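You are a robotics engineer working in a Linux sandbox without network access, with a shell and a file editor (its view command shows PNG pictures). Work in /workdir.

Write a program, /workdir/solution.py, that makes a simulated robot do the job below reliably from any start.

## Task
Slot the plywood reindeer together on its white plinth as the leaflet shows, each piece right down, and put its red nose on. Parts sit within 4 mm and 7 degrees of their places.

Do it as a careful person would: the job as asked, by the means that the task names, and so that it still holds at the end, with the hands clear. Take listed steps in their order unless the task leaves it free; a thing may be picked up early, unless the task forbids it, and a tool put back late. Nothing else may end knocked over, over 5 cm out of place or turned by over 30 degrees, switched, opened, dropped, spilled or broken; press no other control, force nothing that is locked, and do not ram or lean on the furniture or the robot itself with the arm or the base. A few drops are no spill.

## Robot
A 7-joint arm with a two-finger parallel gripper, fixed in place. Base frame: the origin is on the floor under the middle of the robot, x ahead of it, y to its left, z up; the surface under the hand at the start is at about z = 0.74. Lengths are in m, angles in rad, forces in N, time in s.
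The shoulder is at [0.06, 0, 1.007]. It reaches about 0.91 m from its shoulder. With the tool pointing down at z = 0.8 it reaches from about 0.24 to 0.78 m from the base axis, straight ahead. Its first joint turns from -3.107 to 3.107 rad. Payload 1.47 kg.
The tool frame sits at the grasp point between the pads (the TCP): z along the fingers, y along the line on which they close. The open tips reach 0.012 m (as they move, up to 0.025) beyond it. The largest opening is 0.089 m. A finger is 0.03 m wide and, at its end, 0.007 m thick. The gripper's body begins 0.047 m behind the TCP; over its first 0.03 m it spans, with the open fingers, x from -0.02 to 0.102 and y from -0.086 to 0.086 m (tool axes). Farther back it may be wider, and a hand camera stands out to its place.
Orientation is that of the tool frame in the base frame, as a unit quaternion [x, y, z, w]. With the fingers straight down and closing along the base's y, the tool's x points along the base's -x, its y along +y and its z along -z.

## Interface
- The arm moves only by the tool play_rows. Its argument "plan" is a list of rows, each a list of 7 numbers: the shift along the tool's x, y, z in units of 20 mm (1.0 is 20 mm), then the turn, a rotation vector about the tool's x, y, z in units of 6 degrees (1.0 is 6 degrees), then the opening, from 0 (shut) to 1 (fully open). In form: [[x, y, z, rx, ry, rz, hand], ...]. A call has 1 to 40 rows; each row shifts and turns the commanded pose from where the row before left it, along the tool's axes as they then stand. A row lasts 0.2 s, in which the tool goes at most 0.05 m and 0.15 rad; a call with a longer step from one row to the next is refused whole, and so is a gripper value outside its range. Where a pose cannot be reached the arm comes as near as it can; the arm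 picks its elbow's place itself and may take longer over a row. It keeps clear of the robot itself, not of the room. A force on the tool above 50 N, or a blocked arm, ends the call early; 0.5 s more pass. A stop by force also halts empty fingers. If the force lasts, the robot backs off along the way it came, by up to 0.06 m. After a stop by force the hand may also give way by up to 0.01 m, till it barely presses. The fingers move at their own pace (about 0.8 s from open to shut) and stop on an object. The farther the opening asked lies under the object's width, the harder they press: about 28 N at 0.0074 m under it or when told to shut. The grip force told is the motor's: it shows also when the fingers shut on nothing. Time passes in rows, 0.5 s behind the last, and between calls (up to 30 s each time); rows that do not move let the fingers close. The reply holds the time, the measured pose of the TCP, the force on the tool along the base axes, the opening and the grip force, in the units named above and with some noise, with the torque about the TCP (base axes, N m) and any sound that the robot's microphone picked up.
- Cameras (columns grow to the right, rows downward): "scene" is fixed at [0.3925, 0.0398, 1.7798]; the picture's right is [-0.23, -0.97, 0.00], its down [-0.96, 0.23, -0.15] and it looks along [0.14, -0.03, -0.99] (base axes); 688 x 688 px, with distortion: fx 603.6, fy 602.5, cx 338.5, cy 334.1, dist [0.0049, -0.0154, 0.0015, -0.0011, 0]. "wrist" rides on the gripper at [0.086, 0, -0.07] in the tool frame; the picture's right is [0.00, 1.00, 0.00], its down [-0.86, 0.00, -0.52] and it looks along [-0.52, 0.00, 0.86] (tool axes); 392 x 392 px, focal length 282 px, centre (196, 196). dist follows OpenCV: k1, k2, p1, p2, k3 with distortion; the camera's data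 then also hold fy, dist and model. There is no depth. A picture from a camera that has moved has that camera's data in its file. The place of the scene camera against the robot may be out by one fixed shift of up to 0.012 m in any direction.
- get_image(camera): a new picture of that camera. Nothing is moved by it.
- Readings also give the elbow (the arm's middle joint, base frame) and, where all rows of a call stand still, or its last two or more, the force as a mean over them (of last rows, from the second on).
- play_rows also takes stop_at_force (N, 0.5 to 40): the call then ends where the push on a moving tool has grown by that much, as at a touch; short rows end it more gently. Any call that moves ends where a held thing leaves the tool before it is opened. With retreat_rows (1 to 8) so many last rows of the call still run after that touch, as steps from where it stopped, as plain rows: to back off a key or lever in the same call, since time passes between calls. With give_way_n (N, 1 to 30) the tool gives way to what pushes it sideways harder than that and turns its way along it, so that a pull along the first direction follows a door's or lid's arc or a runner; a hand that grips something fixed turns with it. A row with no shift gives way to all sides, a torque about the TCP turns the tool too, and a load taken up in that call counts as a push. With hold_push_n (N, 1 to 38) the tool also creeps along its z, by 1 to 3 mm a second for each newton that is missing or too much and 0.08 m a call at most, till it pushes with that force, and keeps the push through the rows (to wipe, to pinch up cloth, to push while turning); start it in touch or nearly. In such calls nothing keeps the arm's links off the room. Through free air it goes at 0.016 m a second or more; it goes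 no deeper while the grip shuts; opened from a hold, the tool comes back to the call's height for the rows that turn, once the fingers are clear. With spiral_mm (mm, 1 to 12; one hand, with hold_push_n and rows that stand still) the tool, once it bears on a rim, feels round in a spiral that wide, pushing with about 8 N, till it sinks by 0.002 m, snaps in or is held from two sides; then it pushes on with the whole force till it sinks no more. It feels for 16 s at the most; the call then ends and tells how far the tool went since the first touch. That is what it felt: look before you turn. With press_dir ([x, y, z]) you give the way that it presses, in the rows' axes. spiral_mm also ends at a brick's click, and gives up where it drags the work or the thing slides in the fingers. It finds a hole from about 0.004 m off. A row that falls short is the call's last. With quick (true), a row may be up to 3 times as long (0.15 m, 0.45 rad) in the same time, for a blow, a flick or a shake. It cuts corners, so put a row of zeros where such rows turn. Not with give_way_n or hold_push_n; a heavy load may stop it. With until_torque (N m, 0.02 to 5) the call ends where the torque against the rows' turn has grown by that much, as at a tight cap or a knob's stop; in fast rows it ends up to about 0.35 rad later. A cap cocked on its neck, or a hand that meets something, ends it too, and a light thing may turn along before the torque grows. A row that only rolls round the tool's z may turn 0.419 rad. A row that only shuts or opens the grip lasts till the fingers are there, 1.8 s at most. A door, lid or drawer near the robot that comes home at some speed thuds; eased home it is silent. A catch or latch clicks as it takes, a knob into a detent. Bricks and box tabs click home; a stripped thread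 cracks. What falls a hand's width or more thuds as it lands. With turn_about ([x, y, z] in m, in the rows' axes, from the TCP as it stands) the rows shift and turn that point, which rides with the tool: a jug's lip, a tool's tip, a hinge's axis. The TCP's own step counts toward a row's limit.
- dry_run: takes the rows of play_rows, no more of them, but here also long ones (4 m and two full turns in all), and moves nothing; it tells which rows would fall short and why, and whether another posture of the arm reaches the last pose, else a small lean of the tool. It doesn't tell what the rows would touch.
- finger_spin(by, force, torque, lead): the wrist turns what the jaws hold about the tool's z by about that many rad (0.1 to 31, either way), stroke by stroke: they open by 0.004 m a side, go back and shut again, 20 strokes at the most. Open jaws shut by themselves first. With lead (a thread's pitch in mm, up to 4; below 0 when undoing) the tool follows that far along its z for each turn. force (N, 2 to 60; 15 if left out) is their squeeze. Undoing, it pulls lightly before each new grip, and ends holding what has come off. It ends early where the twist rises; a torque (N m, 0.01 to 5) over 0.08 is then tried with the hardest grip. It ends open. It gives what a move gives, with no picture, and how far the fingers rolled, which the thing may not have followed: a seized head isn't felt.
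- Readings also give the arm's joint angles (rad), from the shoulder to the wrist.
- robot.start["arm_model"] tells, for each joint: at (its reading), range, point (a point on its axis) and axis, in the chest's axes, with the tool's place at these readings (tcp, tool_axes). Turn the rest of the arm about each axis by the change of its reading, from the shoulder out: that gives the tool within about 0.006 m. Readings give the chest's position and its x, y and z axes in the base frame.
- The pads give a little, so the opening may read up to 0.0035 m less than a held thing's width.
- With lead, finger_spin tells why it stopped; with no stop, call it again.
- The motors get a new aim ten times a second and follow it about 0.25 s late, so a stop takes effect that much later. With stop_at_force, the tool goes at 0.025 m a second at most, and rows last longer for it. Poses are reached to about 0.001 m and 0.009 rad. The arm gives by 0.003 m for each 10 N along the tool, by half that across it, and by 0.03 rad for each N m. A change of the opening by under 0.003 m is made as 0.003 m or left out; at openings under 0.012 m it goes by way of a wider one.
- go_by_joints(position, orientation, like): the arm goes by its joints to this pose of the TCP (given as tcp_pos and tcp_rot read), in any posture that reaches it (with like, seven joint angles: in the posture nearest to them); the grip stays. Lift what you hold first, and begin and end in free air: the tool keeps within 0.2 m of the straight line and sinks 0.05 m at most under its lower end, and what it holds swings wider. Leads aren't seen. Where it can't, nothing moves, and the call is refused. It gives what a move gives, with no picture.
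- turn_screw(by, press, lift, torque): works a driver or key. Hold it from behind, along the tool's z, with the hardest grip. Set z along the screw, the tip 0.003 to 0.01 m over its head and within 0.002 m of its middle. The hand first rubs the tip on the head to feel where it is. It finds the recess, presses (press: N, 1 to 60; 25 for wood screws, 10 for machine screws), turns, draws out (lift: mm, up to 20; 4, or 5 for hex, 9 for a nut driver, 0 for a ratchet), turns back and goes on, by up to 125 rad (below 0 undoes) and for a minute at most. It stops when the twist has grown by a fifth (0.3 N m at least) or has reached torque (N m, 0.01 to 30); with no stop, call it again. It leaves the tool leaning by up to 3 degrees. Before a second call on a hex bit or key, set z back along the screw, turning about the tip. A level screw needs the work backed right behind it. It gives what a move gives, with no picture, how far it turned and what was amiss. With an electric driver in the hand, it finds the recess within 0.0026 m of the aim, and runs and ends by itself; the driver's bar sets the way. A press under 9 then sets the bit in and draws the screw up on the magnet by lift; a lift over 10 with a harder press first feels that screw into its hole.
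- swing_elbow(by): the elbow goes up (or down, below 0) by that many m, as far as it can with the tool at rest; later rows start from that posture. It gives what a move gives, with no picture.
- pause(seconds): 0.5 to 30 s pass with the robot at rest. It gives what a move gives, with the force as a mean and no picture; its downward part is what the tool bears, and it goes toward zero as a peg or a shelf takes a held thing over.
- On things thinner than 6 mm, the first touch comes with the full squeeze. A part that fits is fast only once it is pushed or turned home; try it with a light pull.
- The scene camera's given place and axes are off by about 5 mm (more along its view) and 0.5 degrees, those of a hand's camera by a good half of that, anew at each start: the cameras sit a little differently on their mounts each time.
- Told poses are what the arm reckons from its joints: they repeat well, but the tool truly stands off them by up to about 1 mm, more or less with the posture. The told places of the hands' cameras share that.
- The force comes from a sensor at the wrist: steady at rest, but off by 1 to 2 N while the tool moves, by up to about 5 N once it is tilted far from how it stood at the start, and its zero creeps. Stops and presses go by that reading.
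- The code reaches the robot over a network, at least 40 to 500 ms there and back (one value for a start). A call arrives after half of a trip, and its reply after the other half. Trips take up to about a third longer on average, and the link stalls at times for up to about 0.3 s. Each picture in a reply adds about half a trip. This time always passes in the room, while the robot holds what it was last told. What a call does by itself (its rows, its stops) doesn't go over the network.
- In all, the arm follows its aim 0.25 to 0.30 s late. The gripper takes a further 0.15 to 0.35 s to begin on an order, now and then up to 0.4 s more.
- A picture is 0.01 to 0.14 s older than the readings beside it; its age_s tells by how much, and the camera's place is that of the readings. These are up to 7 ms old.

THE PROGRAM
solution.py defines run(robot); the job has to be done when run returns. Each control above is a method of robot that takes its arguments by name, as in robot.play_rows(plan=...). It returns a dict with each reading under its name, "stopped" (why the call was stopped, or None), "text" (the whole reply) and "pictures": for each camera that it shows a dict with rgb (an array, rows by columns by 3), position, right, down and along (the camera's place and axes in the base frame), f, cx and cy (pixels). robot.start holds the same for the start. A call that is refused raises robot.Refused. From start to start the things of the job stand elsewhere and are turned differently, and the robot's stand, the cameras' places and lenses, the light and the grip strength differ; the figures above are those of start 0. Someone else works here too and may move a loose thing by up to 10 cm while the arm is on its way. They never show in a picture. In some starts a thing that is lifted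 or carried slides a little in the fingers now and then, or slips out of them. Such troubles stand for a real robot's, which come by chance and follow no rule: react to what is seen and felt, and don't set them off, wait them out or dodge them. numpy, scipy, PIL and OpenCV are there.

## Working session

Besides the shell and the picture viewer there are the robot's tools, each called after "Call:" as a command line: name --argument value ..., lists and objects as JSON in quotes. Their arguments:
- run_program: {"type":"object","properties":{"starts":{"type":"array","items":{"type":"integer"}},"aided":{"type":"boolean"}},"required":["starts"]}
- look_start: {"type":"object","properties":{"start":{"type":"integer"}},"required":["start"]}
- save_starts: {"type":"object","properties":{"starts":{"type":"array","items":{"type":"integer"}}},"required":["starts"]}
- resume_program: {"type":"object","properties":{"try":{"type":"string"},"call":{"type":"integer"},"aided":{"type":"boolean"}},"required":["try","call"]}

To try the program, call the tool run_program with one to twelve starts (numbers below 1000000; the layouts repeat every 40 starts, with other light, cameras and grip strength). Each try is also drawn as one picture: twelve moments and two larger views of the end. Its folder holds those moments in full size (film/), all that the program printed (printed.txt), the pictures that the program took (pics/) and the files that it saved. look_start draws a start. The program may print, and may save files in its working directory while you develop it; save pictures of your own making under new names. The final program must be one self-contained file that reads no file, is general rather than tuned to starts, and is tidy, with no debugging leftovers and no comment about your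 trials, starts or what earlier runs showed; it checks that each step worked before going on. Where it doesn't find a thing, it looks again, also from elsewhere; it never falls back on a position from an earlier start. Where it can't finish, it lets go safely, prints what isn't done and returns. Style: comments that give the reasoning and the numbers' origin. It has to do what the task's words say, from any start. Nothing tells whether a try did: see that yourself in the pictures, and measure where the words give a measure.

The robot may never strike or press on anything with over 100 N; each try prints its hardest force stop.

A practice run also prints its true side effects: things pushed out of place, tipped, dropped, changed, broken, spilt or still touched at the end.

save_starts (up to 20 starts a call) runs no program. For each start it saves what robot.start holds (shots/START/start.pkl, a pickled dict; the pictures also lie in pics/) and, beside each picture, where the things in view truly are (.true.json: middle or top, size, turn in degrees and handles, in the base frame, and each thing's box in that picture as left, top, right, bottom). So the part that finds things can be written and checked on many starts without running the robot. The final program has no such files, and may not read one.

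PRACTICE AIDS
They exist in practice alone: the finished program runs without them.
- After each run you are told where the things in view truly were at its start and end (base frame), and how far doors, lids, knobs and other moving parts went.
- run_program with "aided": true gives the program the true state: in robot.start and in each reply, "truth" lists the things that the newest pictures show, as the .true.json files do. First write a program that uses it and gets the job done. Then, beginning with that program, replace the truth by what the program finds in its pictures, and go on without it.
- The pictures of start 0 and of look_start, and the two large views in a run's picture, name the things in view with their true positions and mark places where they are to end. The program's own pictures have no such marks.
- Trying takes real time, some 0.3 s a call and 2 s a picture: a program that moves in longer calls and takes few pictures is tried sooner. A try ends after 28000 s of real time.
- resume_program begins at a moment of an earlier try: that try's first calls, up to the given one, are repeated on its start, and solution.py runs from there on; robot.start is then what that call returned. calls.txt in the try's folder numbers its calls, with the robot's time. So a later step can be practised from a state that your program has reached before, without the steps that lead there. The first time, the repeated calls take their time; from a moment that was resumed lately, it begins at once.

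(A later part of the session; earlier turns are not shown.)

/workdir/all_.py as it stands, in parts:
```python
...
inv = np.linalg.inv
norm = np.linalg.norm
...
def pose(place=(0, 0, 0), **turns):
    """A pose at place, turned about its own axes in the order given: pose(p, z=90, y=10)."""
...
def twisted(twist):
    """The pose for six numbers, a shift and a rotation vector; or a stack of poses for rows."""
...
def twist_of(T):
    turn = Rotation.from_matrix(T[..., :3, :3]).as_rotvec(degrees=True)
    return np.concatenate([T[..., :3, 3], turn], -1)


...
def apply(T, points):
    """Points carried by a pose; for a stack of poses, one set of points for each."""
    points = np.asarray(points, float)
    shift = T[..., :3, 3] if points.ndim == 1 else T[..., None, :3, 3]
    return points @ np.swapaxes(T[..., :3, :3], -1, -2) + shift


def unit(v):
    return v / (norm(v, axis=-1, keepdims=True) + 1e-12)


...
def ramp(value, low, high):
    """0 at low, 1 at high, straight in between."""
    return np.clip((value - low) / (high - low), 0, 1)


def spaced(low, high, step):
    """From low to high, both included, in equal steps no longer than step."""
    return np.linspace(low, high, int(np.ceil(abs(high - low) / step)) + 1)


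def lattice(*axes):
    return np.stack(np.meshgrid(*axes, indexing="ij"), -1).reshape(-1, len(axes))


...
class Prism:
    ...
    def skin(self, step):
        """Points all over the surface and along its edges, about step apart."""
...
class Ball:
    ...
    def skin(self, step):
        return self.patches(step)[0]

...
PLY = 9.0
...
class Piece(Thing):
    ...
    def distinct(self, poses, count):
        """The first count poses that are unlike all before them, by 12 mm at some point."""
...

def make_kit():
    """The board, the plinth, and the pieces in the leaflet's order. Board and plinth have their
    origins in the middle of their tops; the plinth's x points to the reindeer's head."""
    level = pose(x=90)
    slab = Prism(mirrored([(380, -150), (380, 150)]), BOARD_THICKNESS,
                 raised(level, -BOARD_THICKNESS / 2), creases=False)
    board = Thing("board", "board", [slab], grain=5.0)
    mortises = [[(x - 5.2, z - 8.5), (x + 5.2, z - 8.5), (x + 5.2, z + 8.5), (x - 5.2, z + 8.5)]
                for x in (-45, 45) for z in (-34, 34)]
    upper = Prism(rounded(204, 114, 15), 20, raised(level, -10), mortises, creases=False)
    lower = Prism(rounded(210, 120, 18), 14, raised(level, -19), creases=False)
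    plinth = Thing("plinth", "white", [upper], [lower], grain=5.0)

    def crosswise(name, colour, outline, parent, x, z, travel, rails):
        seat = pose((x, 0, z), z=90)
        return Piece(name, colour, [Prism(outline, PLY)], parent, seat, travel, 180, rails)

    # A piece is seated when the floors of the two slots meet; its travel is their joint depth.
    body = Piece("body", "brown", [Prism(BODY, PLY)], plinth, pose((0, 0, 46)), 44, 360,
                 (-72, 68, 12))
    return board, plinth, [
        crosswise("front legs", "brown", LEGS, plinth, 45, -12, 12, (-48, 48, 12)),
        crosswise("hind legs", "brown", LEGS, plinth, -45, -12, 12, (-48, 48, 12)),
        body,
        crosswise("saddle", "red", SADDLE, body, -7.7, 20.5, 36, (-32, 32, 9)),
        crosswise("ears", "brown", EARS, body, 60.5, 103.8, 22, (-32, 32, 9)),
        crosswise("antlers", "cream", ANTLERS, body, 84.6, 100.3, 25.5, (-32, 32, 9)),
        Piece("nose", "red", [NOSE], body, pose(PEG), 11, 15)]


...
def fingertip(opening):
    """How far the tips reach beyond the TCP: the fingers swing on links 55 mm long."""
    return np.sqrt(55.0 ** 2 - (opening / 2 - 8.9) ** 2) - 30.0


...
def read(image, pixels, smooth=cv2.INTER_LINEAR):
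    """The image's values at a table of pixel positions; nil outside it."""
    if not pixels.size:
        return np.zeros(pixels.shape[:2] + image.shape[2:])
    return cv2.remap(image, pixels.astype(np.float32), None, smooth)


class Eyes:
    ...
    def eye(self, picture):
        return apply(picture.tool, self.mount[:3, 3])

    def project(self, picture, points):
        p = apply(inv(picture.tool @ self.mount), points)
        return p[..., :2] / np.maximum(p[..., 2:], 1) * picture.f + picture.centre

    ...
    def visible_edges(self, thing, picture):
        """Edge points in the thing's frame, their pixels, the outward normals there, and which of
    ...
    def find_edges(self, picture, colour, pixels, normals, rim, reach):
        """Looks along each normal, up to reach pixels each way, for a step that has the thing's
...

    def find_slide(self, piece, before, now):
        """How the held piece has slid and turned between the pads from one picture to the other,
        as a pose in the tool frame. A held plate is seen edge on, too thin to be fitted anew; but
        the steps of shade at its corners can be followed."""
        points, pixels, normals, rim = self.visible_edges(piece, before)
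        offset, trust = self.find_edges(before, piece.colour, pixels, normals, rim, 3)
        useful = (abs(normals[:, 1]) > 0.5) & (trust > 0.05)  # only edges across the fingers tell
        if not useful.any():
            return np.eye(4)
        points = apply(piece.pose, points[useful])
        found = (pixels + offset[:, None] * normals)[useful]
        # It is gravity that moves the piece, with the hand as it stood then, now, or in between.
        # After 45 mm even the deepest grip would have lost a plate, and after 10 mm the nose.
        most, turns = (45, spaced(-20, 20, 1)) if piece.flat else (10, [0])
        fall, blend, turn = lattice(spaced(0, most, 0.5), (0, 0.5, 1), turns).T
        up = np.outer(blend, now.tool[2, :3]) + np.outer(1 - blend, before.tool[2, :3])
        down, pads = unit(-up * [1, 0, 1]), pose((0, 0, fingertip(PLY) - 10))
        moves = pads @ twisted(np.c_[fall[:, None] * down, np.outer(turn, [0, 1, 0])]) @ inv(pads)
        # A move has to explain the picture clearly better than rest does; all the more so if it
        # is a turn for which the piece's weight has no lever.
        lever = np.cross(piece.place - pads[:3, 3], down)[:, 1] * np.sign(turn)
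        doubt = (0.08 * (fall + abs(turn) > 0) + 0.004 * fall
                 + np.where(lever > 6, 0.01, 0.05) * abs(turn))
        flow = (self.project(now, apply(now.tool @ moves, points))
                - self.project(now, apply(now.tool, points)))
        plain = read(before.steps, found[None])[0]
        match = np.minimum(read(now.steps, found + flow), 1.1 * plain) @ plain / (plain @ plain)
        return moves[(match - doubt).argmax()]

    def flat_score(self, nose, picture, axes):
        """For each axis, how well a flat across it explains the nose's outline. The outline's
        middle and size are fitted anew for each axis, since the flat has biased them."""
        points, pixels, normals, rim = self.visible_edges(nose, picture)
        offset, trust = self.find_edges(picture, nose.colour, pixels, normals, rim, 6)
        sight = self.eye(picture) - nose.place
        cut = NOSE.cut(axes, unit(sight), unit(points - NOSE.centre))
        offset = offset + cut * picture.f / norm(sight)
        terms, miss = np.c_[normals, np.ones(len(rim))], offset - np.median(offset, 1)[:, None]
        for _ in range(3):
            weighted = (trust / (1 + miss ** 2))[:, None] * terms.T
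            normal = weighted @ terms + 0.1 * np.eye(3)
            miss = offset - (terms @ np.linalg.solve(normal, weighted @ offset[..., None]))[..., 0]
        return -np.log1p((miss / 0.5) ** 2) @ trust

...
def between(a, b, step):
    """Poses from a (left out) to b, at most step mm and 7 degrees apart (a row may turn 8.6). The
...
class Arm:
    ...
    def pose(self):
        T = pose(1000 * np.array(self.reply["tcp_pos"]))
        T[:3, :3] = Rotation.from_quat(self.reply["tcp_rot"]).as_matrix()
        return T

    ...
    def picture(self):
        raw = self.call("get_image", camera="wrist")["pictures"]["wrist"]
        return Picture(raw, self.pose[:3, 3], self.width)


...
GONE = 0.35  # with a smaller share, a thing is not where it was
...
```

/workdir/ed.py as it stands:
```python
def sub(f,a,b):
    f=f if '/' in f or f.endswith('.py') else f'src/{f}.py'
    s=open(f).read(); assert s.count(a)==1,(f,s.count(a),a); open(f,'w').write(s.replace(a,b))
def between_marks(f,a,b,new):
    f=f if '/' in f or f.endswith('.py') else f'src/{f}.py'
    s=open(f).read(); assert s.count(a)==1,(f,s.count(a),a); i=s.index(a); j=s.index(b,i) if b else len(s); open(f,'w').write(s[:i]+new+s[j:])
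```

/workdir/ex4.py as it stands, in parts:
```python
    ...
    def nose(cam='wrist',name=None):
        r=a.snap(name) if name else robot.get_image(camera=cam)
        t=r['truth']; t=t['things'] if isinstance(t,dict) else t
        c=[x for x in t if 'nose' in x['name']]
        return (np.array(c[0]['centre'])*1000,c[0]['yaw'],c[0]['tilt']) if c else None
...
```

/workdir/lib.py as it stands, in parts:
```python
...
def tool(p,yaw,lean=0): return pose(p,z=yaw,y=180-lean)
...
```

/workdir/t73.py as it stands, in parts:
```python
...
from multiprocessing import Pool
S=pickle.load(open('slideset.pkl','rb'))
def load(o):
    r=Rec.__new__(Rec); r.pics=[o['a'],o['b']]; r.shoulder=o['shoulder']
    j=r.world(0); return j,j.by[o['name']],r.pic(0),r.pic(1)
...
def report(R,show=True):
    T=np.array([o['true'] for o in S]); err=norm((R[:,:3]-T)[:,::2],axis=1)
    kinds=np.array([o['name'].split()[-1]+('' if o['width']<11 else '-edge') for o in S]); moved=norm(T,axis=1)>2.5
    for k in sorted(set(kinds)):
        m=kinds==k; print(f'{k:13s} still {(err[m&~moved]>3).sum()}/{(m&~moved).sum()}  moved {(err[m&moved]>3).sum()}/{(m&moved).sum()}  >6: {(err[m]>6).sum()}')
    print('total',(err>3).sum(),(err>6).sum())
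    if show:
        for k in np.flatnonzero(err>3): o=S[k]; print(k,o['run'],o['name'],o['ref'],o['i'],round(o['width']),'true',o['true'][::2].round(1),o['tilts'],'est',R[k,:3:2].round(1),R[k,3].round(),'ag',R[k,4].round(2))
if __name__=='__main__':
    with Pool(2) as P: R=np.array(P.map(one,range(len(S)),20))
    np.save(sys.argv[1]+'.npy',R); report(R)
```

View /workdir/m.png

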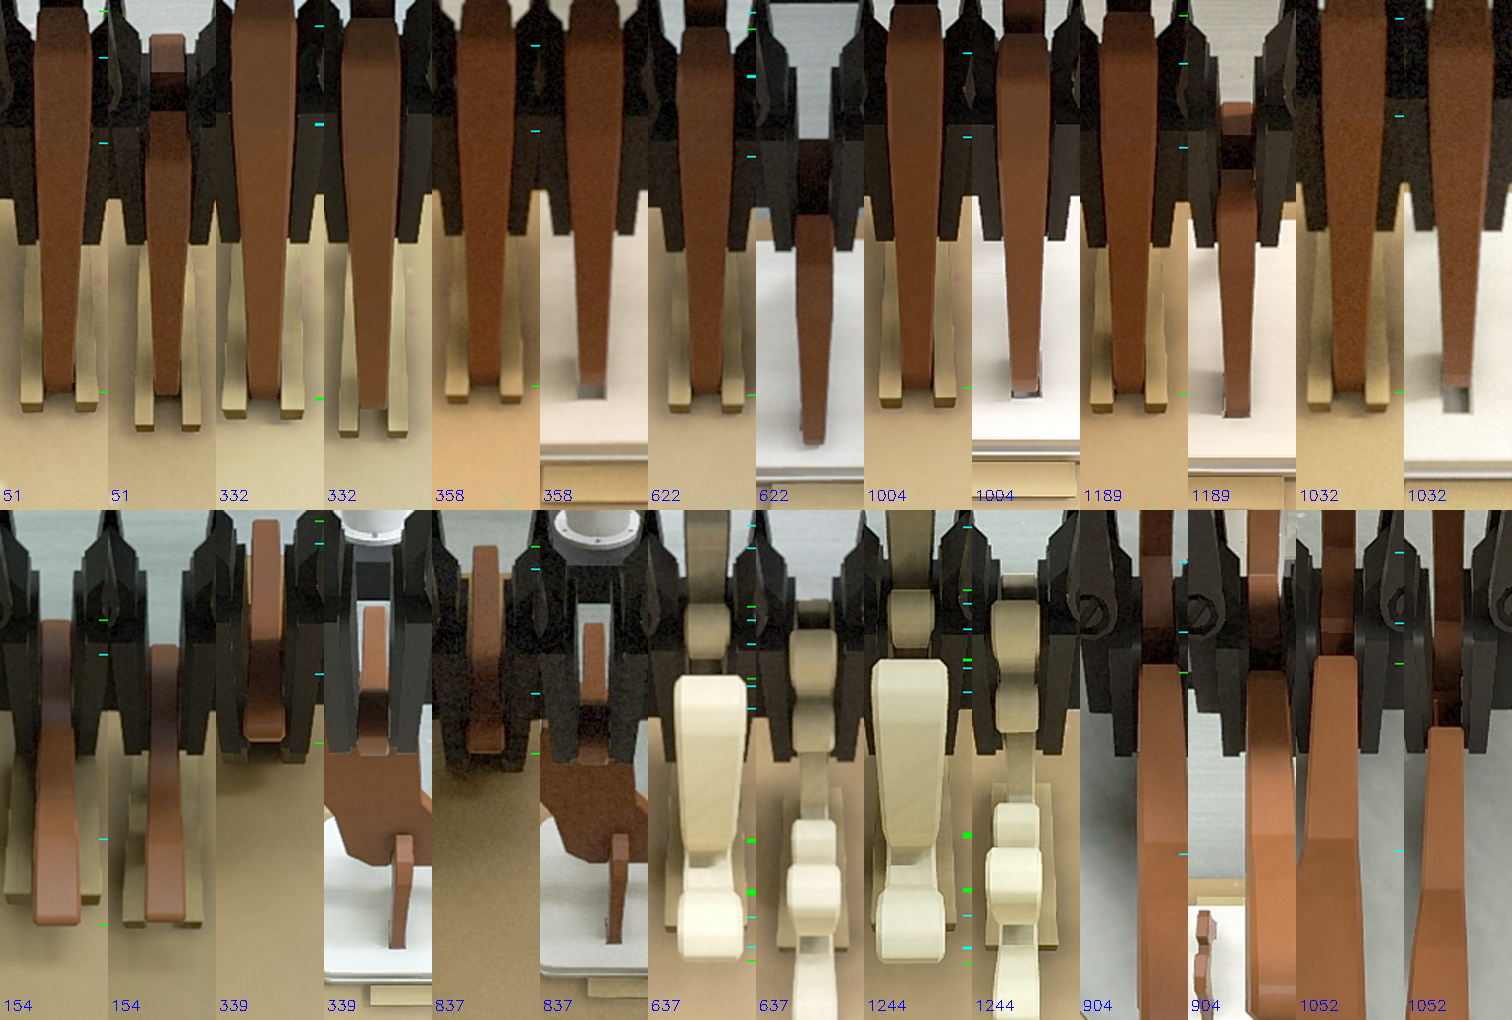

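```bash
cd /workdir && cat > t75.py <<'E'
# brute force: how well do the model's edges lie on the picture's, for a lattice of slides?
from t73 import *
FALL,TURN=np.arange(0,46,1.5),np.arange(-20,21,4.0)
def moves_of(a,b,fall,turn):
    up=0.5*b.tool[2,:3]+0.5*a.tool[2,:3]; down=unit(-up*[1,0,1]); pads=pose((0,0,fingertip(PLY)-10))
    return pads@twisted(np.c_[fall[:,None]*down,np.outer(turn,[0,1,0])])@inv(pads)
def scan(k):
    o=S[k]; j,p,a,b=load(o); E=j.eyes; first=p.pose; mid=(p.skin.min(0)+p.skin.max(0))/2; c=apply(first,mid)
    fall,turn=lattice(FALL,TURN).T; M=moves_of(a,b,fall,turn); out=[]
    for m in M:
        p.pose=m@first
        pts,px,n,rim=E.visible_edges(p,b)
        if not len(pts): out.append(None); continue
        off,tr=E.find_edges(b,p.colour,px,n,rim,2)
        out.append(np.c_[px,n,rim,off,tr].astype(np.float16))
    p.pose=first; pts,px,n,rim=E.visible_edges(p,a); off,tr=E.find_edges(a,p.colour,px,n,rim,2)
    return k,out,apply(M,c)-c,np.c_[px,n,rim,off,tr]
if __name__=='__main__':
    R=np.load('base.npy'); T=np.array([o['true'] for o in S]); err=norm((R[:,:3]-T)[:,::2],axis=1)
    face=np.array([8<o['width']<11 for o in S]); moved=norm(T,axis=1)>2.5
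    rng=np.random.default_rng(0)
    ks=np.flatnonzero(face&(moved|(err>3)|(rng.random(len(S))<0.06))); print(len(ks))
    with Pool(2) as P: pickle.dump(P.map(scan,ks,4),open('scan.pkl','wb'))
E
export OMP_NUM_THREADS=1 OPENBLAS_NUM_THREADS=1; time python3 t75.py
```

```text
142
real	3m12.829s
user	6m14.999s
sys	0m1.211s
```

```bash
cd /workdir && cat > t76.py <<'E'
from t75 import *
D=pickle.load(open('scan.pkl','rb')); R=np.load('base.npy'); fall,turn=lattice(FALL,TURN).T
def score(e,w,bias=True,wc=0.0,cw=0.0):
    if e is None: return 0
    e=e.astype(float); rim=e[:,4]>0; off,tr=e[:,5],e[:,6]
    side=rim&(abs(e[:,3])<0.5)
    if bias and side.sum()>4:
        # a shift sideways and a uniform widening are free
        A=np.c_[e[side,2],np.ones(side.sum())]; x=np.zeros(2)
        for _ in range(3):
            wt=tr[side]/(1+((off[side]-A@x)/0.5)**2)
            x=np.linalg.solve(A.T@(wt[:,None]*A)+np.diag([1,bias*1.0]),A.T@(wt*off[side]))
        off=off.copy(); off[side]-=A@x
    g=np.minimum(tr/0.3,1)*np.exp(-(off/np.where(side,w,1.5))**2)
    W=np.where(side,1,np.where(rim,cw,wc))
    return g@W/max(W.sum(),20)
for w,bias,wc,cw,df,dt in [(0.5,10,0,1,.001,.002),(0.5,10,1,3,.001,.002),(0.5,1,1,3,.001,.002),(0.8,10,1,3,.001,.002),(0.35,10,1,3,.001,.002),(0.5,10,1,6,.001,.002),(0.5,100,1,3,.001,.002)]:
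    res={}
    for k,out,disp,ref in D:
        s=np.array([score(e,w,bias,wc,cw) for e in out])-df*fall-dt*abs(turn)
        b=s.argmax(); o=S[k]; e=norm((disp[b]-o['true'])[::2]); e0=norm((R[k,:3]-o['true'])[::2])
        res.setdefault((o['name'].split()[-1],bool(norm(o['true'])>2.5)),[]).append((e>3,e>6,e0>3,e0>6,1))
    print(w,bias,wc,cw,df,dt,' '.join(f"{k[0]}{'M' if k[1] else 's'}{np.sum(v,0)}" for k,v in sorted(res.items())))
E
export OMP_NUM_THREADS=1 OPENBLAS_NUM_THREADS=1; time python3 t76.py
```

```text
0.5 10 0 1 0.001 0.002 antlerss[ 0  0  0  0 11] antlersM[4 4 4 4 6] bodys[ 0  0  0  0 11] bodyM[ 8  2  5  4 19] earss[0 0 0 0 9] earsM[ 9  6  8  6 14] legss[ 1  0  9  8 25] legsM[10  5 12  8 25] saddles[1 1 0 0 8] saddleM[ 2  0  1  0 14]
0.5 10 1 3 0.001 0.002 antlerss[ 0  0  0  0 11] antlersM[5 4 4 4 6] bodys[ 0  0  0  0 11] bodyM[ 9  3  5  4 19] earss[0 0 0 0 9] earsM[ 6  5  8  6 14] legss[ 0  0  9  8 25] legsM[ 9  4 12  8 25] saddles[1 1 0 0 8] saddleM[ 1  1  1  0 14]
0.5 1 1 3 0.001 0.002 antlerss[ 0  0  0  0 11] antlersM[5 4 4 4 6] bodys[ 1  0  0  0 11] bodyM[10  3  5  4 19] earss[0 0 0 0 9] earsM[ 8  7  8  6 14] legss[ 0  0  9  8 25] legsM[ 9  4 12  8 25] saddles[1 1 0 0 8] saddleM[ 1  1  1  0 14]
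0.8 10 1 3 0.001 0.002 antlerss[ 0  0  0  0 11] antlersM[5 4 4 4 6] bodys[ 0  0  0  0 11] bodyM[ 8  2  5  4 19] earss[0 0 0 0 9] earsM[ 6  5  8  6 14] legss[ 0  0  9  8 25] legsM[ 7  4 12  8 25] saddles[1 1 0 0 8] saddleM[ 1  1  1  0 14]
0.35 10 1 3 0.001 0.002 antlerss[ 0  0  0  0 11] antlersM[5 5 4 4 6] bodys[ 0  0  0  0 11] bodyM[ 9  3  5  4 19] earss[0 0 0 0 9] earsM[ 6  4  8  6 14] legss[ 2  2  9  8 25] legsM[ 8  5 12  8 25] saddles[1 1 0 0 8] saddleM[ 1  1  1  0 14]
0.5 10 1 6 0.001 0.002 antlerss[ 0  0  0  0 11] antlersM[5 5 4 4 6] bodys[ 1  0  0  0 11] bodyM[ 8  3  5  4 19] earss[0 0 0 0 9] earsM[ 8  7  8  6 14] legss[ 1  1  9  8 25] legsM[ 8  5 12  8 25] saddles[0 0 0 0 8] saddleM[ 2  1  1  0 14]
0.5 100 1 3 0.001 0.002 antlerss[ 0  0  0  0 11] antlersM[5 5 4 4 6] bodys[ 0  0  0  0 11] bodyM[ 9  3  5  4 19] earss[0 0 0 0 9] earsM[ 7  5  8  6 14] legss[ 1  1  9  8 25] legsM[ 7  4 12  8 25] saddles[1 1 0 0 8] saddleM[ 2  0  1  0 14]
real	0m30.913s
user	0m30.392s
sys	0m0.360s
```

```bash
cd /workdir && cat > t77.py <<'E'
# follow match + second opinion from the model's edges, on a few distinct candidates
from t73 import *
def follow(E,piece,before,now,side):
    points, pixels, normals, rim = E.visible_edges(piece, before)
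    offset, trust = E.find_edges(before, piece.colour, pixels, normals, rim, 3)
    useful = (abs(normals[:, 1]) > 0.5) & (trust > 0.05)
    if not useful.any(): return None
    points = apply(piece.pose, points[useful]); found = (pixels + offset[:, None] * normals)[useful]
    fall, blend, turn, drift = lattice(spaced(0, 45, 0.5), (0, 0.5, 1), spaced(-20, 20, 1), side).T
    up = np.outer(blend, now.tool[2, :3]) + np.outer(1 - blend, before.tool[2, :3])
    down, pads = unit(-up * [1, 0, 1]), pose((0, 0, fingertip(PLY) - 10))
    way = down + drift[:,None]*np.cross(down,[0,1,0])
    moves = pads @ twisted(np.c_[fall[:, None] * way, np.outer(turn, [0, 1, 0])]) @ inv(pads)
    lever = np.cross(piece.place - pads[:3, 3], down)[:, 1] * np.sign(turn)
    doubt = (0.08 * (fall + abs(turn) > 0) + 0.004 * fall + np.where(lever > 6, 0.01, 0.05) * abs(turn)) + 0.15*abs(drift)*(fall>0)+1e-4*abs(drift)
    plain = read(before.steps, found[None])[0]; match=[]
    for part in np.array_split(moves,len(moves)//30000+1):
        flow = (E.project(now, apply(now.tool @ part, points)) - E.project(now, apply(now.tool, points)))
        match.append(np.minimum(read(now.steps, found + flow), 1.1 * plain) @ plain / (plain @ plain))
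    return moves,np.concatenate(match),doubt
def scan(k):
    o=S[k]; j,p,a,b=load(o); E=j.eyes; first=p.pose; mid=(p.skin.min(0)+p.skin.max(0))/2; c=apply(first,mid)
    f=follow(E,p,a,b,(-0.3,-0.15,0,0.15,0.3))
    if f is None: return k,None
    M,match,doubt=f; order=np.argsort(doubt-match); M,match,doubt=M[order],match[order],doubt[order]
    marks=apply(M@first,mid+35*np.array([[1,0,0],[-1,0,0],[0,0,1],[0,0,-1]])); left=np.ones(len(M),bool); keep=[]
    rest=norm(marks-apply(first,mid+35*np.array([[1,0,0],[-1,0,0],[0,0,1],[0,0,-1]])),axis=2).max(1).argmin()
    while left.any() and len(keep)<150:
        keep.append(left.argmax()); left&=norm(marks-marks[keep[-1]],axis=2).max(1)>3
    keep.append(rest); out=[]
    for m in M[keep]:
        p.pose=m@first
        pts,px,n,rim=E.visible_edges(p,b)
        if not len(pts): out.append(None); continue
        off,tr=E.find_edges(b,p.colour,px,n,rim,2)
        out.append(np.c_[px,n,rim,off,tr].astype(np.float16))
    return k,(out,apply(M[keep],c)-c,match[keep],doubt[keep],twist_of(M[keep])[:,4])
if __name__=='__main__':
    R=np.load('base.npy'); T=np.array([o['true'] for o in S]); err=norm((R[:,:3]-T)[:,::2],axis=1)
    face=np.array([8<o['width']<11 for o in S]); moved=norm(T,axis=1)>2.5
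    rng=np.random.default_rng(0)
    ks=np.flatnonzero(face&(moved|(err>3)|(rng.random(len(S))<0.25))); print(len(ks))
    with Pool(2) as P: pickle.dump(P.map(scan,ks,4),open('scan2.pkl','wb'))
E
export OMP_NUM_THREADS=1 OPENBLAS_NUM_THREADS=1; time python3 t77.py
cat > t78.py <<'E'
from t73 import *
src=open('t76.py').read(); exec(src[src.index('def score'):src.index('for w,bias')])
D=[d for d in pickle.load(open('scan2.pkl','rb')) if d[1]]; R=np.load('base.npy')
T=np.array([S[k]['true'] for k,_ in D]); mv=norm(T,axis=1)>2.5
e0=np.array([norm((R[k,:3]-S[k]['true'])[::2]) for k,_ in D]); print('base still',(e0[~mv]>3).sum(),'/',(~mv).sum(),'moved',(e0[mv]>3).sum(),(e0[mv]>6).sum(),'/',mv.sum())
errs=[norm((d[1]-S[k]['true'])[:,::2],axis=1) for k,d in D]; b=np.array([e.min() for e in errs]); print('best possible',(b>3).sum(),(b>6).sum())
for w,bias,wc,cw in [(0.8,10,1,3),(0.8,0,1,1),(0.8,0,0,1),(0.5,10,1,3),(0.8,0,1,3),(1.2,0,1,3)]:
    sc=[np.array([score(e,w,bias,wc,cw) for e in d[0]]) for k,d in D]
    for K in (20,60,150):
      row=''
      for lam,dw in ((0,1),(1,1),(2,1),(4,1),(4,2),(8,1),(8,3)):
        e=[]
        for (k,d),s,er in zip(D,sc,errs):
            t=d[2]-dw*d[3]+lam*s; t[K:-1]=-9; e.append(er[t.argmax()])
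        e=np.array(e); row+=f' | {lam},{dw}: {(e[~mv]>3).sum()} {(e[mv]>3).sum()} {(e[mv]>6).sum()}'
      print(w,bias,wc,cw,K,row)
E

```

```text
333
real	6m40.916s
user	12m59.418s
sys	0m6.193s
```

```bash
cd /workdir && export OMP_NUM_THREADS=1 OPENBLAS_NUM_THREADS=1; time python3 t78.py
```

```text
base still 9 / 255 moved 30 22 / 78
best possible 3 1
0.8 10 1 3 20  | 0,1: 10 26 20 | 1,1: 4 23 13 | 2,1: 2 20 10 | 4,1: 1 23 11 | 4,2: 1 24 12 | 8,1: 1 29 13 | 8,3: 0 26 11
0.8 10 1 3 60  | 0,1: 10 26 20 | 1,1: 4 23 14 | 2,1: 1 21 11 | 4,1: 1 22 10 | 4,2: 1 25 13 | 8,1: 2 29 12 | 8,3: 1 27 11
0.8 10 1 3 150  | 0,1: 10 26 20 | 1,1: 4 23 14 | 2,1: 1 20 11 | 4,1: 1 21 10 | 4,2: 1 24 13 | 8,1: 2 28 12 | 8,3: 1 26 11
0.8 0 1 1 20  | 0,1: 10 26 20 | 1,1: 2 19 13 | 2,1: 1 16 11 | 4,1: 3 14 12 | 4,2: 0 15 11 | 8,1: 4 19 13 | 8,3: 1 17 12
0.8 0 1 1 60  | 0,1: 10 26 20 | 1,1: 2 19 12 | 2,1: 1 15 10 | 4,1: 4 14 11 | 4,2: 0 15 10 | 8,1: 6 17 10 | 8,3: 2 17 11
0.8 0 1 1 150  | 0,1: 10 26 20 | 1,1: 2 19 12 | 2,1: 1 15 10 | 4,1: 4 13 10 | 4,2: 0 14 9 | 8,1: 4 16 10 | 8,3: 2 17 10
0.8 0 0 1 20  | 0,1: 10 26 20 | 1,1: 2 19 12 | 2,1: 1 15 11 | 4,1: 3 18 13 | 4,2: 2 18 12 | 8,1: 7 18 12 | 8,3: 1 19 13
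0.8 0 0 1 60  | 0,1: 10 26 20 | 1,1: 2 18 11 | 2,1: 1 15 9 | 4,1: 4 16 10 | 4,2: 1 18 10 | 8,1: 10 18 11 | 8,3: 2 17 9
0.8 0 0 1 150  | 0,1: 10 26 20 | 1,1: 2 18 11 | 2,1: 1 14 9 | 4,1: 4 15 10 | 4,2: 1 17 10 | 8,1: 7 17 11 | 8,3: 2 16 9
0.5 10 1 3 20  | 0,1: 10 26 20 | 1,1: 4 22 13 | 2,1: 3 20 10 | 4,1: 2 23 11 | 4,2: 1 22 11 | 8,1: 7 28 14 | 8,3: 2 25 11
0.5 10 1 3 60  | 0,1: 10 26 20 | 1,1: 4 22 13 | 2,1: 2 21 11 | 4,1: 1 23 11 | 4,2: 1 23 12 | 8,1: 9 29 14 | 8,3: 2 25 10
0.5 10 1 3 150  | 0,1: 10 26 20 | 1,1: 4 22 13 | 2,1: 2 20 11 | 4,1: 1 22 11 | 4,2: 1 22 11 | 8,1: 9 28 14 | 8,3: 2 24 10
0.8 0 1 3 20  | 0,1: 10 26 20 | 1,1: 3 20 13 | 2,1: 2 19 11 | 4,1: 1 19 11 | 4,2: 1 21 12 | 8,1: 2 22 11 | 8,3: 0 21 11
0.8 0 1 3 60  | 0,1: 10 26 20 | 1,1: 3 20 12 | 2,1: 1 20 12 | 4,1: 1 20 11 | 4,2: 1 23 13 | 8,1: 4 23 11 | 8,3: 2 22 11
0.8 0 1 3 150  | 0,1: 10 26 20 | 1,1: 3 20 12 | 2,1: 1 19 12 | 4,1: 1 19 11 | 4,2: 1 22 13 | 8,1: 3 24 12 | 8,3: 2 21 11
1.2 0 1 3 20  | 0,1: 10 26 20 | 1,1: 3 21 14 | 2,1: 2 19 10 | 4,1: 0 23 11 | 4,2: 1 19 10 | 8,1: 0 26 13 | 8,3: 1 22 11
1.2 0 1 3 60  | 0,1: 10 26 20 | 1,1: 3 21 13 | 2,1: 1 20 11 | 4,1: 0 24 12 | 4,2: 1 21 11 | 8,1: 1 25 13 | 8,3: 1 23 11
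1.2 0 1 3 150  | 0,1: 10 26 20 | 1,1: 3 21 13 | 2,1: 1 19 11 | 4,1: 0 23 12 | 4,2: 1 20 11 | 8,1: 1 24 13 | 8,3: 1 22 11
real	0m13.804s
user	0m13.305s
sys	0m0.344s
```

```bash
cd /workdir && cmp solution.py solution_final3.py && echo "solution is the tested clean build"; diff -r src src_bak10 && echo "src unchanged"; cat ed.py; grep -n "distinct" src/*.py; sed -n 246,284p src/c_vision.py
```

```text
solution is the tested clean build
src unchanged
def sub(f,a,b):
    f=f if '/' in f or f.endswith('.py') else f'src/{f}.py'
    s=open(f).read(); assert s.count(a)==1,(f,s.count(a),a); open(f,'w').write(s.replace(a,b))
def between_marks(f,a,b,new):
    f=f if '/' in f or f.endswith('.py') else f'src/{f}.py'
    s=open(f).read(); assert s.count(a)==1,(f,s.count(a),a); i=s.index(a); j=s.index(b,i) if b else len(s); open(f,'w').write(s[:i]+new+s[j:])
src/b_kit.py:132:    def distinct(self, poses, count):
src/c_vision.py:255:            poses = piece.distinct(poses[np.argsort(-scores)[:600]], count)
        return total

    def climb(self, piece, poses, spread, pictures, sharp):
        """Improves the best of the poses by ever smaller random steps about the piece's middle
        (spread: three shifts and three turns), and gives the few that end best."""
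        soft = [cv2.GaussianBlur(image, (0, 0), 1.5) for image in sharp]
        scores = self.overlap(piece, poses, pictures, soft)
        rounds = (1, 24, soft), (0.5, 12, soft), (0.25, 6, sharp), (0.12, 3, sharp)
        for scale, count, images in rounds:
            poses = piece.distinct(poses[np.argsort(-scores)[:600]], count)
            for _ in range(4):
                steps = self.dice.normal(size=(len(poses), 40, 6)) * spread * scale
                steps[:, 0] = 0
                middles = twisted(np.c_[apply(poses, piece.middle), np.zeros((len(poses), 3))])
                trials = middles[:, None] @ twisted(steps) @ (inv(middles) @ poses)[:, None]
                tried = self.overlap(piece, np.vstack(trials), pictures, images).reshape(-1, 40)
                poses, scores = trials[np.arange(len(poses)), tried.argmax(1)], tried.max(1)
        return poses[scores > 0.7 * scores.max()]

    def search(self, piece, pictures, lots, possible):
        """Gives the piece the possible pose, reached from any of the lots of starts, that best
        agrees with the pictures in both colour and edges. Gives the share of edges that agree."""
        sharp = [self.evidence(piece, picture) for picture in pictures]
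        results = [(0.0, 0.0, piece.pose)]
        for poses, spread in lots:
            for piece.pose in self.climb(piece, poses, spread, pictures, sharp):
                sigma, about = 0.4 * spread + 0.5, pose(piece.place)
                agreement = self.fit([piece], pictures, sigma, (10, 6, 3, 2), about)
                score = sum((image * self.covered(picture, [piece])).sum()
                            for picture, image in zip(pictures, sharp))
                if possible(piece):
                    results.append((agreement * score, agreement, piece.pose))
        _, agreement, piece.pose = max(results, key=lambda result: result[0])
        return agreement

    # Measuring, by edges --------------------------------------------------------------------------

    def visible_edges(self, thing, picture):
        """Edge points in the thing's frame, their pixels, the outward normals there, and which of
```

```bash
cd /workdir && python3 - <<'E'
from ed import *
between_marks('b_kit','    def distinct(self, poses, count):','\n\ndef make_kit','''    def distinct(self, poses, count, gap):
        """Which are the first count poses that differ from all before them by gap at some point."""
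        marks = self.middle + 35 * np.eye(3) * self.flat
        points, left, kept = apply(poses, marks), np.arange(len(poses)), []
        while len(left) and len(kept) < count:
            kept.append(left[0])
            gaps = norm(points[left, None] - apply(poses[left[0]] @ self.twins, marks), axis=-1)
            left = left[gaps.max(2).min(1) > gap]
        return kept
''')
sub('c_vision','''            poses = piece.distinct(poses[np.argsort(-scores)[:600]], count)
''','''            poses = poses[np.argsort(-scores)[:600]]
            poses = poses[piece.distinct(poses, count, 12)]
''')
between_marks('c_vision','    def find_slide(self, piece, before, now):','    def flat_score','''    def edge_match(self, thing, picture):
        """The share of the thing's edges, creases included, that lie on those in the picture."""
        _, pixels, normals, rim = self.visible_edges(thing, picture)
        offset, trust = self.find_edges(picture, thing.colour, pixels, normals, rim, 2)
        return ramp(trust, 0, 0.3) @ np.exp(-(offset / P['w']) ** 2) / max(len(rim), 20)

    def find_slide(self, piece, before, now):
        """How the held piece has slid and turned between the pads from one picture to the other,
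        as a pose in the tool frame. A held plate is seen edge on, too thin to be fitted anew; but
        the steps of shade at its corners can be followed."""
        points, pixels, normals, rim = self.visible_edges(piece, before)
        offset, trust = self.find_edges(before, piece.colour, pixels, normals, rim, 3)
        useful = (abs(normals[:, 1]) > 0.5) & (trust > 0.05)  # only edges across the fingers tell
        if not useful.any():
            return np.eye(4)
        points = apply(piece.pose, points[useful])
        found = (pixels + offset[:, None] * normals)[useful]
        # It is gravity that moves the piece, with the hand as it stood then, now, or in between.
        # After 45 mm even the deepest grip would have lost a plate, and after 10 mm the nose.
        most, turns = (45, spaced(-20, 20, 1)) if piece.flat else (10, [0])
        ways = np.array([(0,0),(0.5,0),(1,0)]+[(0.5,d) for d in P['drift']*piece.flat])
        fall, way, turn = lattice(spaced(0, most, 0.5), np.arange(len(ways)), turns).T
        blend, drift = ways[way.astype(int)].T
        up = np.outer(blend, now.tool[2, :3]) + np.outer(1 - blend, before.tool[2, :3])
        down, pads = unit(-up * [1, 0, 1]), pose((0, 0, fingertip(PLY) - 10))
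        go = down + drift[:, None] * np.cross(down, [0, 1, 0])
        moves = pads @ twisted(np.c_[fall[:, None] * go, np.outer(turn, [0, 1, 0])]) @ inv(pads)
        # A move has to explain the picture clearly better than rest does; all the more so if it
        # is a turn for which the piece's weight has no lever.
        lever = np.cross(piece.place - pads[:3, 3], down)[:, 1] * np.sign(turn)
        doubt = (0.08 * (fall + abs(turn) > 0) + 0.004 * fall
                 + np.where(lever > 6, 0.01, 0.05) * abs(turn)) + 0.15 * abs(drift)
        flow = (self.project(now, apply(now.tool @ moves, points))
                - self.project(now, apply(now.tool, points)))
        plain = read(before.steps, found[None])[0]
        match = np.minimum(read(now.steps, found + flow), 1.1 * plain) @ plain / (plain @ plain)
        scores, first = match - doubt, piece.pose
        if piece.flat:
            order = np.argsort(-scores)
            for index in {doubt.argmin(), *order[piece.distinct(moves[order] @ first, P['K'], 3)]}:
                piece.pose = moves[index] @ first
                scores[index] += P['lam'] * self.edge_match(piece, now)
            piece.pose = first
        return moves[scores.argmax()]

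''')
s=open('t73.py').read()
s=s.replace("S=pickle.load","import dev; dev.P=eval('dict(%s)'%os.environ.get('P',''))\nS=pickle.load").replace("with Pool(2) as P: R=np.array(P.map(one,range(len(S)),20))","with Pool(2) as pool: R=np.array(pool.map(one,range(len(S)),20))").replace("report(R)\n","report(R,len(sys.argv)>2)\n")
open('t73.py','w').write(s)
E
export OMP_NUM_THREADS=1 OPENBLAS_NUM_THREADS=1; time P="w=0.9,K=20,lam=2,drift=[]" python3 t73.py v1; time P="w=0.9,K=20,lam=2,drift=[-.3,-.15,.15,.3]" python3 t73.py v2
```

```text
antlers       still 1/145  moved 7/8  >6: 6
antlers-edge  still 0/20  moved 0/2  >6: 0
body          still 1/175  moved 2/19  >6: 0
body-edge     still 0/14  moved 0/6  >6: 0
ears          still 1/258  moved 5/14  >6: 4
ears-edge     still 0/37  moved 0/8  >6: 0
legs          still 1/310  moved 9/25  >6: 5
legs-edge     still 0/43  moved 2/9  >6: 2
saddle        still 0/131  moved 2/15  >6: 1
saddle-edge   still 0/45  moved 0/0  >6: 0
total 31 18
antlers       still 1/145  moved 6/8  >6: 6
antlers-edge  still 0/20  moved 0/2  >6: 0
body          still 1/175  moved 1/19  >6: 0
body-edge     still 0/14  moved 0/6  >6: 0
ears          still 2/258  moved 4/14  >6: 4
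ears-edge     still 0/37  moved 0/8  >6: 0
legs          still 1/310  moved 7/25  >6: 4
legs-edge     still 0/43  moved 2/9  >6: 2
saddle        still 0/131  moved 1/15  >6: 1
saddle-edge   still 0/45  moved 0/0  >6: 0
total 26 17
real	3m39.376s
user	7m2.357s
sys	0m5.527s

real	5m19.180s
user	9m59.011s
sys	0m21.279s
```

```bash
cd /workdir && python3 -c "
from t73 import *
report(np.load('v2.npy'))"
```

```text
antlers       still 1/145  moved 6/8  >6: 6
antlers-edge  still 0/20  moved 0/2  >6: 0
body          still 1/175  moved 1/19  >6: 0
body-edge     still 0/14  moved 0/6  >6: 0
ears          still 2/258  moved 4/14  >6: 4
ears-edge     still 0/37  moved 0/8  >6: 0
legs          still 1/310  moved 7/25  >6: 4
legs-edge     still 0/43  moved 2/9  >6: 2
saddle        still 0/131  moved 1/15  >6: 1
saddle-edge   still 0/45  moved 0/0  >6: 0
total 26 17
51 030_start0 hind legs 22 23 9 true [-2.8 18.6] (0, 4) est [-4.3 14.5] 0.0 ag 0.86
75 030_start1 saddle 61 63 0 true [-134.2  344.4] (90, 90) est [-9.9  5.1] 0.0 ag 0.0
339 032_start22 ears 41 43 9 true [-5.9 24.4] (0, 15) est [-0.9 18.2] 16.0 ag 0.87
340 032_start22 ears 41 44 9 true [-8.5 19.2] (0, 9) est [-1.2 12.3] 10.0 ag 0.77
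426 034_start29 front legs 9 11 9 true [0.4 0.4] (0, 1) est [1.2 8. ] 0.0 ag 0.8
637 036_start27 antlers 102 103 9 true [ 3.4 20.5] (0, 18) est [ 8.1 26.5] 0.0 ag 0.53
693 036_start34 ears 65 66 9 true [ 0.5 -0.2] (52, 52) est [-2.4  4.7] -4.0 ag 0.92
694 036_start34 ears 65 67 9 true [0.1 0.3] (52, 0) est [-1.8  3.8] -4.0 ag 0.72
699 037_start18 front legs 9 11 13 true [-5.  41.8] (0, 28) est [-8.2 27. ] 0.0 ag 0.1
700 037_start18 front legs 9 12 10 true [-8.4 48.9] (0, 20) est [-4.1 27. ] 0.0 ag 0.09
779 037_start27 antlers 82 84 9 true [0.9 1.6] (48, 3) est [0.3 6.1] 6.0 ag 0.84
837 040_start140 ears 41 43 9 true [-4.2 22.1] (0, 16) est [ 3.3 14.2] 19.0 ag 0.84
838 040_start140 ears 41 44 9 true [-5.  20.6] (0, 13) est [-0.9 14.5] 13.0 ag 0.79
888 041_start148 front legs 9 12 12 true [17.7 43.4] (0, 19) est [-0.  3.] 0.0 ag 0.14
933 041_start20 body 62 64 9 true [-0.8  1.4] (0, 33) est [-4.5  5.3] -3.0 ag 0.84
1004 041_start34 hind legs 32 34 9 true [0.1 4.6] (0, 0) est [0. 0.] 0.0 ag 0.93
1005 041_start34 hind legs 32 35 9 true [-0.4  4.5] (0, 3) est [0.  1.5] 0.0 ag 0.81
1051 043_start26 body 36 39 9 true [-4.1  9.1] (0, 3) est [-5.8 12.4] -4.0 ag 0.93
1132 049_start205 antlers 9 11 9 true [ 6.7 45.4] (57, 20) est [19.3 36.8] 0.0 ag 0.53
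1133 049_start205 antlers 9 12 9 true [ 7.2 45. ] (57, 19) est [18.3 36.2] -2.0 ag 0.47
1138 051_start205 antlers 0 1 0 true [-1.5 94. ] (57, 57) est [-2.5 12.4] 0.0 ag 0.02
1139 051_start205 antlers 0 2 0 true [ 101.3 -151.3] (57, 57) est [-1.9  4.8] -11.0 ag 0.0
1189 054_start17 hind legs 17 19 9 true [ 0.6 35.2] (0, 0) est [ 0. 26.] 0.0 ag 0.82
1190 054_start17 hind legs 17 20 9 true [-0.1 33.6] (0, 2) est [-0.4 26. ] 1.0 ag 0.71
1228 054_start38 hind legs 17 18 9 true [ 0.2 25.1] (0, 0) est [-0. 21.] 2.0 ag 0.77
1244 054_start38 antlers 107 108 9 true [ 1.2 18. ] (0, 18) est [ 0.1 35. ] 0.0 ag 0.51
```

```bash
cd /workdir && cat > t79.py <<'E'
from t73 import *
B,V=np.load('base.npy'),np.load(sys.argv[1]+'.npy'); kit={p.name:p for p in make_kit()[2]}
rows=[]
for k,o in enumerate(S):
    p=kit[o['name']]; first=o['a']['state']['things'][o['name']][0]; mid=(p.skin.min(0)+p.skin.max(0))/2; c=apply(first,mid)
    eb,ev=(c+B[k,:3]-o['at'])[::2],(c+V[k,:3]-o['at'])[::2]
    rel=apply(first,p.skin)-c; far=norm(apply(pose(y=V[k,3]),rel)+V[k,:3]-rel,axis=1).max()
    rows.append((k,norm(eb),norm(ev),far,B[k,4],V[k,4],*ev))
A=np.array(rows); ok=np.array([o['width']>5 for o in S]); A=A[ok]
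print('abs >3, >6: base',(A[:,1]>3).sum(),(A[:,1]>6).sum(),'new',(A[:,2]>3).sum(),(A[:,2]>6).sum())
kb=A[:,4]>GONE; print('base, taken as known:',(A[kb,1]>3).sum(),(A[kb,1]>6).sum(),'put aside',(~kb).sum())
for lim in (8,12,15,18,22,99):
    kn=(A[:,5]>GONE)&(A[:,3]<lim); print(lim,'taken as known:',(A[kn,2]>3).sum(),(A[kn,2]>6).sum(),'put aside',(~kn).sum())
for r in A[np.argsort(A[:,3])]:
    if r[2]>3 or r[3]>8: o=S[int(r[0])]; print(int(r[0]),o['run'],o['name'],round(o['width']),'slide',r[3].round(),'err base',r[1].round(1),'new',r[6:].round(1),'ag',r[5].round(2))
E
python3 t79.py v2
```

```text
abs >3, >6: base 50 36 new 33 17
base, taken as known: 38 24 put aside 12
8 taken as known: 11 0 put aside 65
12 taken as known: 14 1 put aside 40
15 taken as known: 15 1 put aside 36
18 taken as known: 16 1 put aside 29
22 taken as known: 17 2 put aside 24
99 taken as known: 27 11 put aside 6
1004 041_start34 hind legs 9 slide 0.0 err base 5.5 new [-0.1 -5.5] ag 0.93
536 035_start20 body 9 slide 0.0 err base 3.1 new [-0.  -3.1] ag 0.7
1035 043_start20 body 9 slide 0.0 err base 3.2 new [ 0.6 -3.1] ag 0.7
735 037_start22 body 9 slide 0.0 err base 3.1 new [-0.5 -3. ] ag 0.88
645 036_start29 saddle 9 slide 0.0 err base 6.6 new [ 5.5 -3.7] ag 0.11
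647 036_start29 saddle 9 slide 0.0 err base 6.6 new [ 5.5 -3.7] ag 0.09
646 036_start29 saddle 9 slide 0.0 err base 6.6 new [ 5.5 -3.7] ag 0.09
941 041_start20 body 9 slide 0.0 err base 3.1 new [-0.6 -3.1] ag 0.97
1005 041_start34 hind legs 9 slide 2.0 err base 3.9 new [ 0.5 -3.9] ag 0.81
1125 044_start20 ears 18 slide 2.0 err base 3.4 new [ 1.  -3.2] ag 0.8
907 041_start148 body 9 slide 3.0 err base 2.4 new [ 2.3 -4.1] ag 0.72
888 041_start148 front legs 12 slide 3.0 err base 45.4 new [-18.  -41.6] ag 0.14
904 041_start148 body 9 slide 4.0 err base 7.8 new [ 2.5 -3.7] ag 0.66
333 032_start22 hind legs 9 slide 5.0 err base 2.4 new [ 1.5 -3.6] ag 0.94
694 036_start34 ears 9 slide 7.0 err base 0.4 new [-1.7  3.4] ag 0.72
426 034_start29 front legs 9 slide 8.0 err base 16.2 new [0.7 7.7] ag 0.8
58 030_start0 saddle 9 slide 8.0 err base 1.7 new [-1.2  1.3] ag 0.97
693 036_start34 ears 9 slide 8.0 err base 0.3 new [-2.7  4.8] ag 0.92
1079 043_start3 body 48 slide 8.0 err base 1.1 new [ 0.5 -1. ] ag 0.87
946 041_start20 ears 9 slide 9.0 err base 4.2 new [ 0.4 -1. ] ag 0.77
711 037_start18 ears 18 slide 9.0 err base 1.6 new [ 0.5 -1.6] ag 0.73
822 037_start34 ears 9 slide 9.0 err base 1.9 new [ 1.  -1.6] ag 0.67
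1037 043_start20 saddle 9 slide 9.0 err base 1.1 new [-1.1 -0.1] ag 0.88
692 036_start34 ears 18 slide 9.0 err base 4.8 new [ 0.4 -0.7] ag 0.72
905 041_start148 body 9 slide 9.0 err base 2.3 new [ 0.5 -2.8] ag 0.82
710 037_start18 ears 18 slide 9.0 err base 2.4 new [0.3 0.7] ag 0.66
610 036_start25 hind legs 60 slide 10.0 err base 1.2 new [-1.2 -0.4] ag 0.83
770 037_start27 body 9 slide 10.0 err base 1.6 new [-1.2 -0.9] ag 0.94
309 032_start19 saddle 9 slide 10.0 err base 1.5 new [-1.4 -0.6] ag 0.91
875 041_start140 body 9 slide 10.0 err base 0.8 new [ 0.2 -0.5] ag 0.91
1283 056_start334 hind legs 18 slide 11.0 err base 0.8 new [ 0.2 -0.8] ag 0.91
990 041_start27 body 9 slide 11.0 err base 1.2 new [-0.2  0.1] ag 0.89
1036 043_start20 body 9 slide 11.0 err base 7.2 new [ 0.1 -1.6] ag 0.83
310 032_start19 saddle 9 slide 11.0 err base 0.8 new [ 0.9 -1.7] ag 0.98
908 041_start148 body 9 slide 11.0 err base 2.1 new [ 0.5 -2.1] ag 0.79
821 037_start34 ears 9 slide 11.0 err base 2.5 new [-0.4 -0.3] ag 0.59
779 037_start27 antlers 9 slide 12.0 err base 2.3 new [-0.5  3.9] ag 0.84
912 041_start148 saddle 9 slide 12.0 err base 3.6 new [ 0.  -0.8] ag 0.95
1183 054_start13 antlers 9 slide 12.0 err base 1.8 new [ 1.9 -2.2] ag 0.73
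154 032_start15 ears 9 slide 12.0 err base 4.6 new [ 0.2 -1.1] ag 0.86
791 037_start29 body 9 slide 12.0 err base 2.6 new [-1.2 -0.3] ag 0.87
933 041_start20 body 9 slide 13.0 err base 2.6 new [-3.1  1. ] ag 0.84
1050 043_start26 body 9 slide 13.0 err base 0.2 new [ 0.  -0.2] ag 0.96
902 041_start148 body 47 slide 14.0 err base 1.9 new [-0.3 -1.1] ag 0.81
51 030_start0 hind legs 9 slide 15.0 err base 15.4 new [-1.6 -4.7] ag 0.86
442 034_start30 body 9 slide 16.0 err base 1.0 new [-0.9 -0.6] ag 0.81
1129 046_start20 ears 19 slide 16.0 err base 1.9 new [ 0.4 -1.9] ag 0.9
1195 054_start17 body 48 slide 16.0 err base 1.1 new [ 0.1 -1.1] ag 0.85
1252 054_start6 hind legs 9 slide 18.0 err base 1.7 new [ 1.6 -0.6] ag 0.83
53 030_start0 hind legs 9 slide 18.0 err base 2.6 new [ 1.1 -2.3] ag 0.79
1153 054_start1 body 9 slide 18.0 err base 2.3 new [-1.  -0.7] ag 0.89
52 030_start0 hind legs 9 slide 20.0 err base 15.2 new [ 1.9 -0.1] ag 0.83
340 032_start22 ears 9 slide 21.0 err base 18.2 new [ 7.9 -8. ] ag 0.77
1130 046_start20 ears 19 slide 21.0 err base 0.5 new [-1.  1.] ag 0.65
1051 043_start26 body 9 slide 21.0 err base 9.6 new [-0.7  2.7] ag 0.93
1251 054_start6 hind legs 9 slide 22.0 err base 1.3 new [-0.6 -1.1] ag 0.87
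1228 054_start38 hind legs 9 slide 22.0 err base 0.7 new [-0.5 -4. ] ag 0.77
1052 043_start26 body 9 slide 23.0 err base 12.2 new [ 1.1 -1.9] ag 0.96
961 041_start22 front legs 9 slide 24.0 err base 4.2 new [ 0.9 -1.6] ag 0.86
1169 054_start13 body 9 slide 25.0 err base 6.6 new [-0.6 -0.1] ag 0.99
838 040_start140 ears 9 slide 25.0 err base 12.3 new [ 4.5 -6.3] ag 0.79
1201 054_start17 body 46 slide 26.0 err base 1.1 new [ 0.7 -0.9] ag 0.93
1189 054_start17 hind legs 9 slide 26.0 err base 9.6 new [-0.8 -9.5] ag 0.82
1190 054_start17 hind legs 9 slide 27.0 err base 8.0 new [-0.5 -8. ] ag 0.71
700 037_start18 front legs 10 slide 27.0 err base 28.2 new [  4.6 -23.3] ag 0.09
1086 043_start3 antlers 9 slide 27.0 err base 1.5 new [0.6 1.1] ag 0.71
637 036_start27 antlers 9 slide 28.0 err base 20.6 new [4.9 5. ] ag 0.53
699 037_start18 front legs 13 slide 28.0 err base 38.6 new [ -2.9 -16.2] ag 0.1
1196 054_start17 body 48 slide 29.0 err base 0.9 new [-0.5 -0.8] ag 0.83
837 040_start140 ears 9 slide 30.0 err base 22.7 new [ 7.7 -8.1] ag 0.84
339 032_start22 ears 9 slide 31.0 err base 20.1 new [ 5.5 -7.3] ag 0.87
1244 054_start38 antlers 9 slide 35.0 err base 19.0 new [-1.8 16.1] ag 0.51
623 036_start27 front legs 9 slide 38.0 err base 16.6 new [-1.1 -0.6] ag 0.96
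622 036_start27 front legs 9 slide 39.0 err base 16.8 new [0.4 0. ] ag 0.83
1132 049_start205 antlers 9 slide 42.0 err base 46.2 new [11.6 -8.8] ag 0.53
1133 049_start205 antlers 9 slide 42.0 err base 45.8 new [10.2 -8.9] ag 0.47
```

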